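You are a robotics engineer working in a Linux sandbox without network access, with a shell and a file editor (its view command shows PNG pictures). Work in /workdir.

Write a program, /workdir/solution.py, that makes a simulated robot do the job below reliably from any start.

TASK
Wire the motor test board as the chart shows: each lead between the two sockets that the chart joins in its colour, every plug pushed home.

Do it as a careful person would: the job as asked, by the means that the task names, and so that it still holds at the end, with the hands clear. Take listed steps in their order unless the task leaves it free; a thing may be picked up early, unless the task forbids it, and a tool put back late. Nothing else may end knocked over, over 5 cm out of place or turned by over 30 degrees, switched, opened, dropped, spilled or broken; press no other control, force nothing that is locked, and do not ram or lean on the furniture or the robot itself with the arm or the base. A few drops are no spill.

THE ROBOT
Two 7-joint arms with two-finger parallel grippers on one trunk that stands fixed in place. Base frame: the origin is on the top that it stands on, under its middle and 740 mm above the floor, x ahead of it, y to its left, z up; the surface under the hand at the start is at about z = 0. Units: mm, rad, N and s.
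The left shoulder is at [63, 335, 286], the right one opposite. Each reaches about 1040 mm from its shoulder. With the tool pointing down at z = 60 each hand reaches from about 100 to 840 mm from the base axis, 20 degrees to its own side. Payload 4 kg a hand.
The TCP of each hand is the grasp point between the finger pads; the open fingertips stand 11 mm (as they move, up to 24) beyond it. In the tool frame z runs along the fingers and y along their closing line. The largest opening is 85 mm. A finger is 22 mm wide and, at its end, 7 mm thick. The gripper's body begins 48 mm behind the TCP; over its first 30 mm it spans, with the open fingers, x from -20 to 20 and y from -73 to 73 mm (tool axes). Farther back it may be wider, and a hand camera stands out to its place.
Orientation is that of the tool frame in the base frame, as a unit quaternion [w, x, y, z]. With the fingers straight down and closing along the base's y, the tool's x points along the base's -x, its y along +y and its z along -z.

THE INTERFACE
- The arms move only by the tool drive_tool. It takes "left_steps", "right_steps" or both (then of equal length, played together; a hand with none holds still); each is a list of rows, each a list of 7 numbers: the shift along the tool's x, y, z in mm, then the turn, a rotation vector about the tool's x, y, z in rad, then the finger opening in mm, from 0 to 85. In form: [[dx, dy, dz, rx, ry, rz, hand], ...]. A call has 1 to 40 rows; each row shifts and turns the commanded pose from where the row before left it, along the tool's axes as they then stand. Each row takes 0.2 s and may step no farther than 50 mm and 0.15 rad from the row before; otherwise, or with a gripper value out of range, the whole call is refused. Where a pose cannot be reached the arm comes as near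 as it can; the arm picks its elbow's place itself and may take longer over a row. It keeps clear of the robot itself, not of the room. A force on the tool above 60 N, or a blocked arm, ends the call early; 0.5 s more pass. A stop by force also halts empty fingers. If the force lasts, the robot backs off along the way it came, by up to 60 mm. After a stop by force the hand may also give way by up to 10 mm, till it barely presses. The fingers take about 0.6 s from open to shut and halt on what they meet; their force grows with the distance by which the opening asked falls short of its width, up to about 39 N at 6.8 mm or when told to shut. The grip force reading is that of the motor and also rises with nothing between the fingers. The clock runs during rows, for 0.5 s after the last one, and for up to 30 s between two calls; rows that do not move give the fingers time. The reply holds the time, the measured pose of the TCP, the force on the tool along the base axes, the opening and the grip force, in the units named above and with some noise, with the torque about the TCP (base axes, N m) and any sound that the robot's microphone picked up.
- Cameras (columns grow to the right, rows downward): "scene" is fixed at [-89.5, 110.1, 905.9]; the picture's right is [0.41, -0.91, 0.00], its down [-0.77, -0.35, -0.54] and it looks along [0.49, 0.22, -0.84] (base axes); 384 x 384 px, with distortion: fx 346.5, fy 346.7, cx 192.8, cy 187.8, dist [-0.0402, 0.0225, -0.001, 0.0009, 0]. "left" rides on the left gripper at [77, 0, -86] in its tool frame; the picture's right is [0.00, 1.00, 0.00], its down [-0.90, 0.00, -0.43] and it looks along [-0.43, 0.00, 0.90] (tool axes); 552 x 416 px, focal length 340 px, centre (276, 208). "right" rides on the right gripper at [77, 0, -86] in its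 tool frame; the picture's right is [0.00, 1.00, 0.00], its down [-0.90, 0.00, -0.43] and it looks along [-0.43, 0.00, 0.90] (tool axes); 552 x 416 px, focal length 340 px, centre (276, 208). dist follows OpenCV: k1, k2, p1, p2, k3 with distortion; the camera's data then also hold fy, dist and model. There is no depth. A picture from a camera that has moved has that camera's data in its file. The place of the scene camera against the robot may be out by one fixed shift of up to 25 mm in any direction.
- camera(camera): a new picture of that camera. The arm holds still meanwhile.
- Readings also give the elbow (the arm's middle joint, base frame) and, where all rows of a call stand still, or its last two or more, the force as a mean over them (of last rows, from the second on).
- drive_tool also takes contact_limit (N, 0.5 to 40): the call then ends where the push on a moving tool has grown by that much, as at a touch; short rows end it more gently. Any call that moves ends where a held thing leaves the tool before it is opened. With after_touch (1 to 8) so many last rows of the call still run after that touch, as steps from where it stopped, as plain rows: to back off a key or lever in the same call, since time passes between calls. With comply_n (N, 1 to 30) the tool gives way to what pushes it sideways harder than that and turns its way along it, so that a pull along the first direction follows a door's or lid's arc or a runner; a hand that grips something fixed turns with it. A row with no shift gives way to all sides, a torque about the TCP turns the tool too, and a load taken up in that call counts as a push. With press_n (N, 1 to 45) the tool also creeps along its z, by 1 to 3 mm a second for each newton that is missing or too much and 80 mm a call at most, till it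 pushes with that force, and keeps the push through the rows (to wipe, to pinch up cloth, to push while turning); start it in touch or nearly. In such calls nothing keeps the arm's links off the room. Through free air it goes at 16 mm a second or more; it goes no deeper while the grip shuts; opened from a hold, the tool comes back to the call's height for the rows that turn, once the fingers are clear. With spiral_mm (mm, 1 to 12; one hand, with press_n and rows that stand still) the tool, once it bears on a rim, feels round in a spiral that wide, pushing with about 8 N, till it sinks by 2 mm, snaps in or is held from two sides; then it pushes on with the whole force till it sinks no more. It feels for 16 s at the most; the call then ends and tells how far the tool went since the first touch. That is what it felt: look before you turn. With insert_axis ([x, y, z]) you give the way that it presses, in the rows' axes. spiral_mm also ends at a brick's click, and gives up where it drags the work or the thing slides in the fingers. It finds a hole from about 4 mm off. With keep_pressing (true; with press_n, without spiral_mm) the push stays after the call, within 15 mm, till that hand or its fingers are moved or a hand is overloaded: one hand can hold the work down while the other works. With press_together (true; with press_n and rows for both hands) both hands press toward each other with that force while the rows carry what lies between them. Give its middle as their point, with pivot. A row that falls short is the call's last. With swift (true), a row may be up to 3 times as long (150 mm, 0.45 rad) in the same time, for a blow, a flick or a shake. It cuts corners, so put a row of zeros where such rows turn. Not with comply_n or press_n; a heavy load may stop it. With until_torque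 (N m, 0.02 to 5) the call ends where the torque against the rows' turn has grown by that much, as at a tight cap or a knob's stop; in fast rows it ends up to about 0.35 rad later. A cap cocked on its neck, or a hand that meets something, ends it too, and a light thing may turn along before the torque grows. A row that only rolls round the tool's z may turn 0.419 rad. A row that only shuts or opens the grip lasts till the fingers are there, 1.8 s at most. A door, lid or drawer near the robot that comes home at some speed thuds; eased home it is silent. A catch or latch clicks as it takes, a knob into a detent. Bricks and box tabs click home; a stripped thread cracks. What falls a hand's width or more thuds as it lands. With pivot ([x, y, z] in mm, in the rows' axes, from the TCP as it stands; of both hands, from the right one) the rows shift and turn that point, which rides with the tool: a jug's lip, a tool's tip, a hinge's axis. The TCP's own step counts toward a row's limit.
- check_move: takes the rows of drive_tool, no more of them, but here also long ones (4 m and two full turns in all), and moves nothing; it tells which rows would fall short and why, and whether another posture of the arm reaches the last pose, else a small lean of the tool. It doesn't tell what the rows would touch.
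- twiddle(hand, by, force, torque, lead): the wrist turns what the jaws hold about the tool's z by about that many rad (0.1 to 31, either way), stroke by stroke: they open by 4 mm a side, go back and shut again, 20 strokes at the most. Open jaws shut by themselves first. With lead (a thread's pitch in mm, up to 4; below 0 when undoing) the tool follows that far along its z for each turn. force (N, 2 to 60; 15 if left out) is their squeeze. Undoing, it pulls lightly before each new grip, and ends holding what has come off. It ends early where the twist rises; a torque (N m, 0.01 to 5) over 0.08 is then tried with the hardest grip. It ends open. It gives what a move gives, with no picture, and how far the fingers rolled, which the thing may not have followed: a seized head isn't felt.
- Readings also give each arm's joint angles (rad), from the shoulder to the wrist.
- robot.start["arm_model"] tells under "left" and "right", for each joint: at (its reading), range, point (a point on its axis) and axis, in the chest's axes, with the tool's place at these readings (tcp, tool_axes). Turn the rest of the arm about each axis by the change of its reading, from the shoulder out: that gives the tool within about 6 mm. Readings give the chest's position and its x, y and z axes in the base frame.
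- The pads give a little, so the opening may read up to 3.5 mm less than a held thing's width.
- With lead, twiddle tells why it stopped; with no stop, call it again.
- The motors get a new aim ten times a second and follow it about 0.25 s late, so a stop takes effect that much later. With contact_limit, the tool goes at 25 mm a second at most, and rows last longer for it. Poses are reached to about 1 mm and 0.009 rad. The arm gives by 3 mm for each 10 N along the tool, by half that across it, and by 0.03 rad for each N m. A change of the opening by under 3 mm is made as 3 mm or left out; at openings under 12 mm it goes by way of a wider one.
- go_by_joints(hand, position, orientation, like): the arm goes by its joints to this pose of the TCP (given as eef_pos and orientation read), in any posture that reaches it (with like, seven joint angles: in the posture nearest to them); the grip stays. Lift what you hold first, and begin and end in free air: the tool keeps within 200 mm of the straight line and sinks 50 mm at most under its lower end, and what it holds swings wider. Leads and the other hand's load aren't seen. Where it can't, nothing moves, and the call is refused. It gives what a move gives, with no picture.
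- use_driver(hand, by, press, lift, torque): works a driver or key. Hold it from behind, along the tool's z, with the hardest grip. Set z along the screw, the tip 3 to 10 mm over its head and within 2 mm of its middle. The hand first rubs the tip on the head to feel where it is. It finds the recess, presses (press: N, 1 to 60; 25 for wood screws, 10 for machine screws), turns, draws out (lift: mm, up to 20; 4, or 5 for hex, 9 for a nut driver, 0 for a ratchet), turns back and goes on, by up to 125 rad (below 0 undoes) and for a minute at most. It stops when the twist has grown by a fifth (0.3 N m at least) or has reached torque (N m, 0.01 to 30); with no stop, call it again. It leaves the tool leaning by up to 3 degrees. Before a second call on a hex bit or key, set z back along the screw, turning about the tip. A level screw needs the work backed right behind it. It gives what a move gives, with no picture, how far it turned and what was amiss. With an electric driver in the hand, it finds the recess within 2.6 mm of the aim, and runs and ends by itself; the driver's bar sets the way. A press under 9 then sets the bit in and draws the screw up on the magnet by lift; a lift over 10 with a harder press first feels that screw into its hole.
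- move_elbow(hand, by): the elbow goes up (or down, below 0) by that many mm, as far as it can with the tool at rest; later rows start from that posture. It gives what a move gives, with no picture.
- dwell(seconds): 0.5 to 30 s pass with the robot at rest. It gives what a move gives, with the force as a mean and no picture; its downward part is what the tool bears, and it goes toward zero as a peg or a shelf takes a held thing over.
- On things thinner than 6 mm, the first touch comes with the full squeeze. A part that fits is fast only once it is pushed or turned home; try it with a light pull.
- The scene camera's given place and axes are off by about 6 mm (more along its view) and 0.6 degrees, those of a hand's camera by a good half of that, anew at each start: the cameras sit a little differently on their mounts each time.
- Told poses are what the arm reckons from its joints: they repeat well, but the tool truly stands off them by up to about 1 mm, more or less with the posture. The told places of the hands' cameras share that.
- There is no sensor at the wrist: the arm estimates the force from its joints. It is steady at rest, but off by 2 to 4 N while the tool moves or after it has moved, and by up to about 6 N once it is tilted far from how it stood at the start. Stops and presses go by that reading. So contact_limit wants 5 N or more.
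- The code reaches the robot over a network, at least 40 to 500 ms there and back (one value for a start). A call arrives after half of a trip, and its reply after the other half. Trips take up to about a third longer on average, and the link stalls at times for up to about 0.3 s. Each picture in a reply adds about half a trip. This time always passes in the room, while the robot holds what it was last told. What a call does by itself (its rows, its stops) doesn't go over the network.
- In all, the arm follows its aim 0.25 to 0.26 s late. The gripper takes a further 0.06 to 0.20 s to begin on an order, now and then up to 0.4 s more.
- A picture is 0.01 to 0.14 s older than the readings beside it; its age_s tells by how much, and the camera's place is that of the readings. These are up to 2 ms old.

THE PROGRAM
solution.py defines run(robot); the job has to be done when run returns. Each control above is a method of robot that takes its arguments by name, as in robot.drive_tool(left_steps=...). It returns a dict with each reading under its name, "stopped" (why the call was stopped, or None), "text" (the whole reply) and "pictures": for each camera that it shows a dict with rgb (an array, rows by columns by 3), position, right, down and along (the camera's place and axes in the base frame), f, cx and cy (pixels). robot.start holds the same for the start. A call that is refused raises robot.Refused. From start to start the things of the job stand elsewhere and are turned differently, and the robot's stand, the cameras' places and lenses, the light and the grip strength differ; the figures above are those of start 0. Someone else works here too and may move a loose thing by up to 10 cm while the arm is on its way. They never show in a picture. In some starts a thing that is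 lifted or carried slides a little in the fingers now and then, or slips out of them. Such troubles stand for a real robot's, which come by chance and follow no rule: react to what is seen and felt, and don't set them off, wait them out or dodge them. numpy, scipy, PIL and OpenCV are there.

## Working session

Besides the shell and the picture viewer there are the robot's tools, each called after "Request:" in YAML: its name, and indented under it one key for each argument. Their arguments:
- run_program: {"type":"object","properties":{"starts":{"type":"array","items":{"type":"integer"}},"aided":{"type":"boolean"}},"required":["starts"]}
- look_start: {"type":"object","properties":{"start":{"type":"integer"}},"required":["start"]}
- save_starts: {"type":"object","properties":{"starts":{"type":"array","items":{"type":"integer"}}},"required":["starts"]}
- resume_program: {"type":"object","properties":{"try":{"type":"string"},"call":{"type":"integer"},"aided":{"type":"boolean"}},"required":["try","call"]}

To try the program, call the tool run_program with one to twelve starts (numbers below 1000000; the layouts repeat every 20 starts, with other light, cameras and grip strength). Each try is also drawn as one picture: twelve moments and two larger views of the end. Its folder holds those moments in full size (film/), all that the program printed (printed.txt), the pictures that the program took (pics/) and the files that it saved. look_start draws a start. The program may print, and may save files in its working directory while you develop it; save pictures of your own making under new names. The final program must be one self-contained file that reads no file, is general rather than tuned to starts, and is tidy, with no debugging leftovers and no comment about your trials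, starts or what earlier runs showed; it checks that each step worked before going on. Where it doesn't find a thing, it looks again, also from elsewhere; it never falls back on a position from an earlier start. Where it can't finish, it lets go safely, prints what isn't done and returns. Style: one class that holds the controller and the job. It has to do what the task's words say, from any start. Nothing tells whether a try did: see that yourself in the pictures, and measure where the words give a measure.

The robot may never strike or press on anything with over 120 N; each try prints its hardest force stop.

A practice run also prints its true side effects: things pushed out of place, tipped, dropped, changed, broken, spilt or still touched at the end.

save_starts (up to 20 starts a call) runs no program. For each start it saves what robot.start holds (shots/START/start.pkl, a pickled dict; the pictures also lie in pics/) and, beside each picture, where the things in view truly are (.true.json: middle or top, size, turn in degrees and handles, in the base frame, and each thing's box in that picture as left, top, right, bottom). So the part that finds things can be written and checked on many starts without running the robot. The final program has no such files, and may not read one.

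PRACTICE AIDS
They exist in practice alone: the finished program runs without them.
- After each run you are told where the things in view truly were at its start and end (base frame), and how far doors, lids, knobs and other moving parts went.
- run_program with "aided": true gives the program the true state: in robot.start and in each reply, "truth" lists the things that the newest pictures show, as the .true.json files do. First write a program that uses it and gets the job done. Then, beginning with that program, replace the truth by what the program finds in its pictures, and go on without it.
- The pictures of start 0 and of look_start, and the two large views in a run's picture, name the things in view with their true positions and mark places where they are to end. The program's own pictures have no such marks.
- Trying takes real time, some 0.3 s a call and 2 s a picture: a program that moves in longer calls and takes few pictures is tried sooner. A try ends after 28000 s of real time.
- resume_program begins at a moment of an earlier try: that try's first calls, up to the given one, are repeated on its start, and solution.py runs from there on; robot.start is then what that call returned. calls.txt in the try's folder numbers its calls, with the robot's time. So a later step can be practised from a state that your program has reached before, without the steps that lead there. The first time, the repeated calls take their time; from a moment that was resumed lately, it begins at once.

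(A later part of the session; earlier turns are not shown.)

```bash
cd /workdir; ls dev dev/src; wc -l dev/src/*
```

```text
dev:
ba0.py
brief.py
build.sh
cal.py
e1.py
e2.py
e3.py
e4.py
e5.py
ed.py
geo.py
hook.py
kin.py
lib0.py
load.py
mo.py
ortho.py
plan.sh
show.py
src
src_v1
t2.py
t_board.py
t_cal2.py
t_chart.py
t_cls.py
t_col.py
t_dim.py
t_dim2.py
t_dry.py
t_fit.py
t_fit2.py
t_hang.py
t_lie.py
t_plan.py
t_recal.py
t_why.py
trace.py

dev/src:
00_head.py
10_geom.py
15_colour.py
20_board.py
25_plug.py
30_arm.py
80_class.py
85_pick.py
90_job.py
99_run.py
   82 dev/src/00_head.py
  129 dev/src/10_geom.py
   36 dev/src/15_colour.py
  154 dev/src/20_board.py
  229 dev/src/25_plug.py
  188 dev/src/30_arm.py
  336 dev/src/80_class.py
  163 dev/src/85_pick.py
  332 dev/src/90_job.py
    4 dev/src/99_run.py
 1653 total
```

```bash
cd /workdir/dev; cat src/00_head.py src/10_geom.py src/15_colour.py
```

```text
"""Wire the motor test board as its chart shows.

A plug that lies flat cannot be pushed into an upright socket with the grip that
picked it up, so each lead is passed between the hands: one lifts it by a plug,
the other takes the plug that hangs down, then the first lets go and takes its
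own plug again as it hangs. Both plugs, now held pin down, are set in and pushed home.
"""
import itertools
from types import SimpleNamespace

import cv2
import numpy as np
from scipy import ndimage
from scipy.optimize import least_squares
from scipy.sparse.csgraph import dijkstra
from scipy.spatial.transform import Rotation

HANDS = ("left", "right")
OTHER = {"left": "right", "right": "left"}
UP = np.array([0.0, 0.0, 1.0])

# The board, in its own frame: x away from the user, y to the left (mm).
BOARD_TOP = 30.0
BOARD_HALF = np.array([120.0, 130.0])
SOCKET_RADIUS = 8.0
SOCKETS = {
    "COM": (40, 100), "LOW": (40, 60), "MED": (40, 20), "HIGH": (40, -20),
    "RUN": (40, -60), "START": (40, -100), "N": (-30, 105), "3": (-30, 52),
    "2": (-30, 17), "1": (-30, -18), "A": (-30, -70), "B": (-30, -105),
    "L": (-85, 105), "IN": (-85, 52),
}
SOCKET_XY = np.array(list(SOCKETS.values()), float)
MOTOR = np.array([93.0, -10.0])
# What stands on it, as boxes (low corner, high corner): itself, motor, shaft, switch, capacitor.
BOARD_BOXES = np.array([
    [[-120, -130, 0], [120, 130, BOARD_TOP]], [[63, -27, 0], [124, 25, 90]],
    [[80, -62, 0], [107, -27, 73]], [[-100, -23, 0], [-69, 23, 47]],
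    [[-101, -106, 0], [-69, -67, 50]]], float)

# What stands round it: table, wall, chart (in three steps), standing card (two), spare parts.
BENCH_BOXES = np.array([
    [[-2000, -2000, -999], [2000, 2000, 0]], [[410, -2000, 0], [500, 2000, 2000]],
    [[248, -172, 0], [410, 172, 70]], [[277, -172, 0], [410, 172, 160]],
    [[305, -172, 0], [410, 172, 370]], [[165, 355, 0], [410, 750, 100]],
    [[200, 355, 0], [410, 750, 300]], [[-80, 383, 0], [110, 800, 70]]], float)

# Lead colours: hue and its leeway (degrees), least saturation. The board's face is cream.
HUES = {"red": (4, 10, 0.13), "brown": (23, 8, 0.06), "yellow": (51, 8, 0.16), "green": (124, 30, 0.06),
        "blue": (-137, 20, 0.09), "purple": (-91, 20, 0.07)}
COLOURS = (*HUES, "white")
WARM = np.array([1.12, 1.0, 0.84])      # the light that the table throws back
CREAM = np.array([1.012, 1.0, 0.932])

# A plug, about the middle of its square body, with z along its pin (mm).
BODY_HALF = np.array([6.0, 6.0, 14.0])
BEVEL, COLLAR_RADIUS, PIN_RADIUS, PIN_TIP = 1.0, 3.3, 1.65, 28.0
# How far from home a plug may stand, how far apart a lead's plugs may be, and the height that clears the cables.
PROUD, TETHER, OVERHEAD = 1.5, 140.0, 125.0

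# A plug is held pin down at a slant to the fingers, so that its cable clears the palm.
SLANT = np.radians(32)
GRIP_POINT = np.array([-1.5, 0.0, 21.0])
FINGERTIP = np.array([11.0, 0.0, 24.5])
# Stations of a hand about the place where a plug hangs: turn and lean (degrees), outwards and up (mm).
HOLD_FLAT, HOLD_UPRIGHT = (0, 15, 66, 212), (0, 10, 38, 166)
ABREAST, LET_GO = (0, 25, 70, 110), (0, 40, 65, 45)
WATCH = ((18, 35, 88, 87), (-18, 35, 88, 87))
REACH_IN = ((15, 32, 12, 18), (-15, 32, 12, 18), (0, 45, 15, 15))

# The arm's links, and the hand camera's place and axes in the tool frame.
UPPER_ARM, FOREARM, WRIST = 421.0, 314.5, 310.0
JOINT_SIGNS = {"left": np.ones(7), "right": np.array([-1, 1, -1, 1, -1, 1, -1])}
CAMERA_AT = np.array([77.0, 0.0, -86.0])
CAMERA_AXES = np.array([[0, -0.903, -0.43], [1, 0, 0], [0, -0.43, 0.903]])
# Corners on the outside of a finger: half its width, how far behind the pad's face, and z.
FINGER_CORNERS = np.array([[11, 7, 24], [11, 7, 8], [8, 14, 17], [8, 14, 4], [8, 15, -9], [8, 22, -19], [19, 10, -22],
                           [13, 40, -21], [13, 47, -28], [19, 18, -40], [13, 53, -45], [13, 56, -62]], float)
# The hand's bulk as balls (x, y, z, radius) in the tool frame.
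HAND_BALLS = np.array([
    [0, 0, -12, 20], [0, 25, -28, 19], [0, -25, -28, 19], [0, 46, -62, 23], [0, -46, -62, 23],
    [0, 0, -75, 32], [-42, 0, -99, 23], [80, 0, -97, 25], [58, 30, -151, 28], [58, -30, -151, 28],
    [0, 0, -120, 41], [0, 0, -165, 43], [0, 0, -215, 45], [0, 0, -265, 47]], float)


class Trouble(Exception):
    """A step did not work out."""


def length(v):
    return np.linalg.norm(v, axis=-1)


def unit(v):
    v = np.asarray(v, float)
    return v / np.maximum(length(v), 1e-9)[..., None]


def dot(a, b):
    return np.sum(a * b, -1)


def wrap(angle):
    return (angle + np.pi) % (2 * np.pi) - np.pi


def heading(angle):
    return np.stack([np.cos(angle), np.sin(angle), np.zeros_like(angle, float)], -1)


def bearing(v):
    return np.arctan2(v[..., 1], v[..., 0])


def azimuth_of(poses):
    return bearing(poses[..., :3, 0])


def around(count):
    return np.arange(count) * 2 * np.pi / count


def combinations(*ranges):
    """One flat array per range, together holding every combination of their values."""
    return [values.ravel() for values in np.meshgrid(*ranges, indexing="ij")]


def turned(vectors):
    """The rotation matrices of rotation vectors."""
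    return Rotation.from_rotvec(vectors).as_matrix()


def turn_of(matrices):
    return Rotation.from_matrix(matrices).as_rotvec()


def yawed(angle):
    return turned(np.multiply.outer(angle, UP))


def frame(z, x):
    """Axes (as columns) with this z, and x as near to the given one as can be."""
    z, x = np.broadcast_arrays(unit(z), x)
    x = unit(x - z * dot(z, x)[..., None])
    return np.stack([x, np.cross(z, x), z], -1)


def leaning(azimuth, lean=0.0):
    """Tool axes with the camera towards azimuth and the wrist leant that way from upright."""
    side, lean = heading(azimuth), np.asarray(lean)[..., None]
    return frame(-UP * np.cos(lean) - side * np.sin(lean), side)


def posed(axes, place, point=(0, 0, 0)):
    """Poses (4 x 4) with these axes that have their own given point at this place."""
    origin = place - axes @ np.asarray(point, float)
    poses = np.zeros(origin.shape[:-1] + (4, 4))
    poses[..., :3, :3], poses[..., :3, 3], poses[..., 3, 3] = axes, origin, 1
    return poses


def shifted(poses, by):
    return posed(poses[..., :3, :3], poses[..., :3, 3] + np.asarray(by))


def placed(poses, points):
    """Points (n x 3) of each pose's own frame in the base frame."""
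    return points @ np.swapaxes(poses[..., :3, :3], -1, -2) + poses[..., None, :3, 3]


def project(view, points):
    local = (np.asarray(points, float) - view.position) @ view.axes
    return view.centre + view.f * local[..., :2] / np.maximum(local[..., 2:], 1e-6)


def ray(view, pixels):
    flat = (np.asarray(pixels, float) - view.centre) / view.f
    return np.concatenate([flat, np.ones_like(flat[..., :1])], -1) @ view.axes.T


def on_level(view, pixels, z):
    way = ray(view, pixels)
    return view.position + way * (z - view.position[2]) / way[..., 2:]


def sample(image, pixels, outside=0.0):
    """The image's values at pixels of any shape."""
    flat = np.clip(pixels, -9, 9999).reshape(-1, 2).astype(np.float32)
    padded = np.resize(flat, (-(-len(flat) // 512), 512, 2))
    values = cv2.remap(image, padded[..., 0], padded[..., 1], cv2.INTER_LINEAR,
                       borderValue=(outside,) * 4)
    values = values.reshape(-1, *image.shape[2:])[:len(flat)]
    return values.reshape(pixels.shape[:-1] + image.shape[2:])


def in_picture(view, pixels, border=1):
    size = np.array(view.rgb.shape[1::-1])
    return np.all((pixels >= border) & (pixels <= size - 1 - border), -1)


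def corrected(view, error):
    """The view as taken by a camera that sits off its told place (mm) and axes (mrad)."""
    return SimpleNamespace(**{**vars(view), "position": view.told_position + view.told_axes @ error[:3],
                              "axes": view.told_axes @ turned(error[3:] / 1000)})


def view_of(picture, hand):
    axes = np.column_stack([picture[k] for k in ("right", "down", "along")]).astype(float)
    position = np.array(picture["position"], float)
    return SimpleNamespace(hand=hand, rgb=np.asarray(picture["rgb"], np.float32), f=picture["f"],
                           centre=np.array([picture["cx"], picture["cy"]]) - 0.5,
                           position=position, axes=axes, told_position=position, told_axes=axes, maps={})


def ramp(x):
    return np.clip(0.5 + x, 0, 1)


def likeness(rgb, colour):
    """How much (0 to 1) white-balanced colours look like a lead's."""
    red, green, blue = np.moveaxis(rgb, -1, 0)
    total = red + green + blue
    tint = (red - (green + blue) / 2 + 0.866j * (green - blue)) / (total + 25)
    if colour == "white":
        return ramp((0.042 - np.abs(tint)) / 0.04) * ramp((total - 130) / 120)
    hue, leeway, least = HUES[colour]
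    if colour == "yellow":
        deep = np.clip((np.abs(tint) - 0.28) / 0.12, 0, 1)
        hue, leeway = hue - 5 * deep, leeway + 5 * deep
    off = np.degrees(np.abs(wrap(np.angle(tint) - np.radians(hue))))
    return ramp((leeway - off) / (0.8 * leeway)) * ramp((np.abs(tint) - least) / (0.7 * least))


def shaded(view):
    """The view's colours on a scale on which shade lessens differences but little."""
    if "shades" not in view.maps:
        roots = np.sqrt(cv2.GaussianBlur(view.rgb, (0, 0), 0.8) + 4)
        view.maps["shades"] = 2 * roots - 1.3 * roots.mean(-1, keepdims=True)
    return view.maps["shades"]


def coloured(view, colour):
    """The view's map of where this colour is."""
    if colour not in view.maps:
        rgb = cv2.GaussianBlur(view.rgb, (0, 0), 0.7) / view.white
        likes = [likeness(rgb / WARM ** warmth, colour) for warmth in (0, 0.5, 1)]
        view.maps[colour] = np.max(likes, 0).astype(np.float32)
    return view.maps[colour]
```

```bash
cd /workdir/dev; cat src/90_job.py src/99_run.py
```

```text
    # Planning how it is plugged in

    def seats(self, hand, socket, azimuths=around(36)):
        """Tool poses that have the hand's plug home in a socket, and what each costs."""
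        plugs = posed(frame(-UP, heading(azimuths)), self.socket(socket) + UP * BODY_HALF[2])
        poses = plugs @ np.linalg.inv(self.held.get(hand, holding(SLANT, GRIP_POINT)))
        costs = sum(self.awkward(hand, backed(poses, by), 19, 1, 14, BOARD_TOP) for by in (0, 70))
        return poses, costs + crushing(self.cables, poses)

    def clear_shift(self, hand, socket, seat):
        """The shift from a seat to where a plug can be lowered with no cable under it."""
        radius, way = combinations([0, 10, 20, 30], around(16))
        shifts = heading(way) * radius[:, None]
        places = self.socket(socket) + shifts
        cables = length(places[:, None, :2] - self.cables[:, :2]).min(1, initial=99)
        plugs = np.min([length(places - self.socket(other)) for other in self.plugged - {socket}] + [99 + radius], 0)
        costs = (4 * crowded(cables, -np.inf, 22) + crowded(plugs, 20, 26) + radius / 60
                 + crowded(box_gaps(to_board(self.board, places), BOARD_BOXES[1:]), 10, 16)
                 + self.awkward(hand, shifted(seat, shifts + 20 * UP), 12, 2, 14, BOARD_TOP))
        return shifts[costs.argmin()] * (costs.min() < 100)

    def waiting_poses(self, seat):
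        """Poses behind or beside a hand at its seat, for the hand with the lead's other plug; and their costs."""
        aside, slope, turn, lean = combinations(np.radians(np.arange(-90, 91, 30)), np.radians([30, 45, 60]),
                                                np.radians(np.arange(-90, 91, 30)), np.radians([15, 32]))
        way = azimuth_of(seat) + np.pi + aside
        places = placed(seat, GRIP_POINT[None]) + 130 * (heading(way) * np.cos(slope)[:, None] + np.outer(np.sin(slope), UP))
        costs = (aside ** 2 + turn ** 2) / 3 + abs(slope - 0.9) + snagging(self.cables, places - PIN_TIP * UP) / 20
        return posed(leaning(way + turn, lean), places, GRIP_POINT), costs

    def turning(self, hand, starts, seats, first):
        """What it costs to bring a lead's second plug round the first one, from starts to seats."""
        yaws = yaw_between(self.shoulder[hand], starts, seats)
        before, after = (bearing(poses[..., :3, 3] - self.socket(first)) for poses in (starts, seats))
        facing = wrap(azimuth_of(starts) - before) + yaws - wrap(after - before)
        return facing ** 2 / 4 + np.abs(yaws) / 3 + 100 * (np.abs(facing) > 3.7)

    def second_way(self, hand, start, socket, first):
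        """The best way for a lead's second plug round the first one and down beside its socket; or None."""
        anchor = self.socket(first) + UP * BODY_HALF[2]

        def highest(pose, share):
            away = placed(pose, GRIP_POINT[None])[0] - anchor
            return shifted(pose, UP * (share * np.sqrt(max(TETHER ** 2 - away[:2] @ away[:2], 60 ** 2)) - away[2]))

        seats, costs = self.seats(hand, socket)
        costs += self.turning(hand, start, seats, first)
        best, found = 50, None
        for index, share in itertools.product(np.argsort(costs), (1, 0.75)):
            if costs[index] < best - 0.5:
                low = shifted(seats[index], self.clear_shift(hand, socket, seats[index]) + 22 * UP)
                stops = [{hand: stop} for stop in (start, highest(start, share), highest(low, share), low)]
                legs = [self.ways(goals, starts, step=12, pivot=anchor) for starts, goals in zip(stops, stops[1:])]
                tips = placed(legs[1][hand], GRIP_POINT[None])[:, 0] - PIN_TIP * UP
                cost = (costs[index] + self.awkward(hand, joined(legs)[hand], 12, 2, 14, BOARD_TOP).max() / 2
                        + snagging(self.cables, tips).max() / 20 + 1 - share)
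                if cost < best:
                    best, found = cost, joined(legs)
        return found

    def beginnings(self):
        """The ways to begin plugging in: cost, hand, its socket and the other's, and both hands' poses."""
        sockets = self.chart[self.colour]
        for hand, (first, second) in itertools.product(HANDS, (sockets, sockets[::-1])):
            other = OTHER[hand]
            seats, seat_costs = self.seats(hand, first)
            goals, goal_costs = self.seats(other, second)
            for seat, seat_cost in zip(seats[seat_costs < 100], seat_costs[seat_costs < 100]):
                waits, costs = self.waiting_poses(seat)
                costs += (seat_cost + length(waits[:, :3, 3] - self.socket(second)) / 150
                          + (goal_costs + self.turning(other, waits[:, None], goals, first)).min(1))
                likely = np.argsort(costs)[:120]
                waits = waits[likely]
                costs = costs[likely] + self.awkward(other, waits, 12) + crowded(
                    np.minimum(*(self.apart({hand: backed(seat, by), other: waits}) for by in (0, 70))), 10, 40)
                for index in np.argsort(costs)[:4]:
                    yield costs[index], hand, first, second, {hand: seat, other: waits[index]}

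    def make_plan(self):
        """Choose how the lead is plugged in and, to suit that, where each hand takes its hanging plug."""
        windings = {hand: self.winding(places.abreast) for hand, places in self.places.items()}
        plans = []
        for cost, hand, first, second, poses in self.beginnings():
            direction, number = self.winding(poses)
            plan = SimpleNamespace(cost=cost, hand=hand, first=first, second=second, poses=poses, hang={}, last=[])
            for taker, (directions, numbers) in windings.items():
                places = self.places[taker]
                costs = places.costs / 2 + np.abs(directions - direction) / 3 + 3 * (numbers != number)
                plan.cost += costs.min()
                plan.hang[taker] = places.centres[costs.argmin()], places.azimuths[costs.argmin()]
                plan.last += [taker] * int(numbers[costs.argmin()] == number)
            plans.append(plan)
        for self.plan in sorted((plan for plan in plans if plan.cost < 50 and plan.last), key=lambda plan: plan.cost):
            if self.workable(self.plan):
                return
        raise Trouble(f"no way to bring the {self.colour} lead to its sockets")

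    def workable(self, plan):
        """Whether there are free ways for all that a plan needs."""
        other = OTHER[plan.hand]
        stops = [self.stands(ABREAST, taker) for taker in plan.last] + [raised(plan.poses, OVERHEAD)]
        self.plugged.add(plan.first)
        ways = self.second_way(other, plan.poses[other], plan.second, plan.first)
        self.plugged.remove(plan.first)
        if not ways or self.hindrance(raised(plan.poses, np.linspace(30, OVERHEAD, 4))).max() >= 100:
            return False
        retreat = self.retreat(plan.hand, plan.poses)[-1]
        _, rest = self.resting_pose(plan.hand, *ways[other][::-3])
        return (self.route_alone(plan.hand, rest, {**plan.poses, plan.hand: retreat})
                and all(self.route_together(*ends) for ends in itertools.combinations(stops, 2)))

    def retreat(self, hand, poses):
        """A hand's way straight back from a seat, as far as the arm has it easy."""
        way = backed(poses[hand], np.arange(0, 151, 15)[:, None])
        easy = self.awkward(hand, way, 19) + crowded(self.apart({**poses, hand: way}), 10, 30) < 1
        easy[:5] = True
        return way[np.logical_and.accumulate(easy)]

    # Plugging it in

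    def plug_first(self):
        hand, socket, poses = self.plan.hand, self.plan.first, self.plan.poses
        turns = np.radians(np.arange(-20, 21, 5))
        seats, costs = self.seats(hand, socket, azimuth_of(poses[hand]) + turns)
        seat = seats[np.argmin(costs + 3 * np.abs(turns) + crowded(self.apart({**poses, hand: seats}), 5, 40))]
        shift = self.clear_shift(hand, socket, seat)
        low = {hand: shifted(seat, shift + 22 * UP), OTHER[hand]: shifted(poses[OTHER[hand]], shift / 2 + 10 * UP)}
        if self.hindrance(raised(low, [10, OVERHEAD - 22])).max() >= 100:
            low = raised({**poses, hand: seat}, 22)
        self.carry(raised(poses, OVERHEAD))
        self.check_holds()
        self.follow(self.ways_through([self.poses(), raised(low, OVERHEAD - 22), low], step=15))
        self.insert(hand, socket)

    def plug_second(self, hand, socket, first):
        self.check_holds()
        ways = self.second_way(hand, self.pose(hand), socket, first)
        if not ways:
            raise Trouble(f"no way to bring the {self.colour} plug to {socket}")
        self.rest(OTHER[hand], *ways[hand][::-3])
        self.follow(ways)
        self.insert(hand, socket)

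    def check_holds(self):
        for hand in self.held:
            self.check_hold(hand, self.picture(hand))
            if not insertable(self.held[hand]):
                raise Trouble(f"the {self.colour} plug has shifted in the fingers")

    def hover(self, hand, place):
        """Set the held plug upright with its tip just over a place."""
        plug = posed(frame(-UP, self.pose(hand)[:3, 0]), place + UP * (PIN_TIP + 5))
        self.move(hand, plug @ np.linalg.inv(self.held[hand]), step=6)

    def tip(self, hand):
        return placed(self.pose(hand) @ self.held[hand], UP[None] * PIN_TIP)[0]

    def set_in(self, hand, socket):
        """Bring the pin into the socket. A touch on the rim tells how far from the camera it truly is."""
        self.hover(hand, self.socket(socket))
        view = self.picture(hand)
        self.check_hold(hand, view)
        if not insertable(self.held[hand]):
            raise Trouble(f"the {self.colour} plug has shifted in the fingers")
        place = self.socket(socket) + board_shift(view, self.board)
        self.hover(hand, place)
        self.drive(self.ways({hand: shifted(self.pose(hand), -11 * UP)}, step=2), contact_limit=6)
        if place[2] - self.tip(hand)[2] < 4:
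            self.press(hand, 15, spiral_mm=6)

    def push_home(self, hand, socket, forces):
        """Press the plug down, harder each time, till it is home; gives how far from home it is left."""
        for force in forces:
            self.press(hand, force)
            view = self.picture(hand)
            place = self.socket(socket) + board_shift(view, self.board)
            _, proud = standing_plug([view], self.colour, place, [azimuth_of(self.pose(hand))])
            if proud < 0.6 or proud > 10:
                break
        return proud

    def insert(self, hand, socket):
        """Set the plug into the socket beside it, push it home and let go."""
        self.raise_elbows([hand])
        self.set_in(hand, socket)
        if self.push_home(hand, socket, (26, 35, 44)) > 10:
            raise Trouble(f"the {self.colour} plug has not found socket {socket}")
        self.leave(hand, socket)

    def leave(self, hand, socket):
        """Let go of a plug in its socket, and draw the fingers back from among the leads."""
        self.grip(hand, 19)
        self.plugged.add(socket)
        self.standing = None
        self.follow({hand: self.retreat(hand, self.poses())})

    # Checking and mending

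    def inspect(self):
        """Look the board over: see how each plug stands, and where the cables run."""
        target = on_board(self.board, [-5, 0, 50])
        views = [self.look(target, 280, yawed(self.board[2]) @ [ahead, aside, -1])
                 for ahead, aside in ((0.1, 0.7), (0.75, 0), (0.1, -0.7))]
        begun = [colour for colour in self.chart if colour == self.colour or self.plugged & set(self.chart[colour])]
        self.standing = {socket: standing_plug(views, colour, self.socket(socket))
                         for colour in begun for socket in self.chart[colour]
                         if socket in self.plugged and not socket_empty(views, self.socket(socket))}
        self.plugged = set(self.standing)
        self.cables = cable_points(views, [colour for colour in begun if colour != "white"], self.board)

    def regrip(self, socket):
        """Take a plug again as it stands in its socket; gives the hand that has it."""
        plug, proud = self.standing[socket]
        quarter, turn = combinations(around(4), np.radians([0, -10, 10, -20, 20]))
        options = []
        for hand in HANDS:
            self.plugged.remove(socket)
            seats, costs = self.seats(hand, socket, azimuth_of(plug) + quarter + turn)
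            self.plugged.add(socket)
            costs += 5 * np.abs(turn) + [3 * sum(length(seat[:3, 3] - place) < 3 for place in self.shunned) for seat in seats]
            options.append((costs.min(), hand, seats[costs.argmin()]))
        cost, hand, seat = min(options, key=lambda option: option[0])
        if cost >= 100:
            raise Trouble(f"the plug in socket {socket} cannot be reached")
        self.shunned.append(seat[:3, 3])
        seat = shifted(seat, proud * UP)
        way = self.retreat(hand, {hand: seat, OTHER[hand]: self.resting_pose(OTHER[hand], seat)[1]})
        self.rest(OTHER[hand], *way)
        self.opening[hand] = 24.0
        self.travel(hand, way[-1])
        self.standing = None
        if not self.drive(self.ways({hand: seat}, step=5), contact_limit=12):
            self.grip(hand, 0)
        if not 10 < self.width(hand) < 13.5:
            self.leave(hand, socket)
            raise Trouble(f"the fingers missed the plug in socket {socket}")
        self.held[hand] = holding(SLANT, GRIP_POINT)
        return hand

    def unplug(self, socket):
        """Pull a plug out; it stays in the hand, which is given."""
        hand = self.regrip(socket)
        self.drive(self.ways({hand: shifted(self.pose(hand), 34 * UP)}, step=2))
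        self.check_hold(hand, self.picture(hand))
        if self.tip(hand)[2] < BOARD_TOP + 2:
            self.leave(hand, socket)
            raise Trouble(f"the plug in socket {socket} does not come out")
        self.plugged.remove(socket)
        return hand

    def mend(self, socket):
        """Press a plug that is not home; if that was tried, pull it out to set it in afresh."""
        self.mended.append(socket)
        if self.mended.count(socket) % 2:
            hand = self.regrip(socket)
            self.push_home(hand, socket, (35, 44))
            self.leave(hand, socket)
        else:
            self.unplug(socket)

    # The job

    def faults(self, colour):
        """The sockets of a lead that lack their plug, or whose plug was not home when last seen."""
        return [socket for socket in self.chart[colour]
                if socket not in self.plugged or self.standing and self.standing[socket][1] > PROUD]

    def advance(self):
        """Do the next step with the lead in work."""
        sockets = self.chart[self.colour]
        done = [socket for socket in sockets if socket in self.plugged]
        unfit = [hand for hand, hold in self.held.items() if not insertable(hold)]
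        if len(self.held) == 2:
            if unfit or list(self.held)[-1] not in self.plan.last:
                self.hand_over((unfit or self.plan.last)[0])
            else:
                self.plug_first()
        elif self.held and not done:
            self.take(OTHER[next(iter(self.held))])
        elif self.held and not unfit:
            self.plug_second(*self.held, *set(sockets) - set(done), *done)
        elif self.held:
            self.put_down()
        elif self.standing is None:
            self.inspect()
        elif len(done) == 2:
            self.mend(self.faults(self.colour)[0])
        elif done:
            hand = self.unplug(*done)
            self.move(hand, shifted(self.pose(hand), 60 * UP), step=12)
            self.make_plan()
        else:
            self.make_plan()
            self.pick()

    def put_down(self):
        raise RuntimeError("put down")

    def regroup(self):
        """After a trouble: see what the hands still hold, and bring them clear."""
        self.overview = []
        for hand in HANDS:
            if self.opening[hand] == 0 and self.width(hand) < 8:
                self.grip(hand, 22)
        for hand in HANDS:
            if self.pose(hand)[2, 3] < 100:
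                self.drive(self.ways({hand: shifted(self.pose(hand), 30 * UP)}, step=10))

    def wire(self, colour):
        """Work on a lead till both its plugs are seen to be home."""
        self.colour, self.shunned = colour, []
        troubles = 0
        while troubles < 6 and (self.standing is None or self.faults(colour)):
            try:
                self.advance()
            except Trouble as trouble:
                print(f"{trouble}; trying again")
                troubles += 1
                self.regroup()

    def work(self):
        self.find_board()
        self.read_chart()
        self.places = {hand: self.hanging_places(hand) for hand in HANDS}
        # Sockets by the motor need the room, and a white cable cannot be told from the board.
        order = sorted(self.chart, key=lambda colour: (
            colour == "white", min(length(MOTOR - SOCKETS[socket]) for socket in self.chart[colour])))
        for colour in order:
            self.wire(colour)
        for hand in HANDS:
            self.rest(hand)


def run(robot):
    Wiring(robot).work()
```

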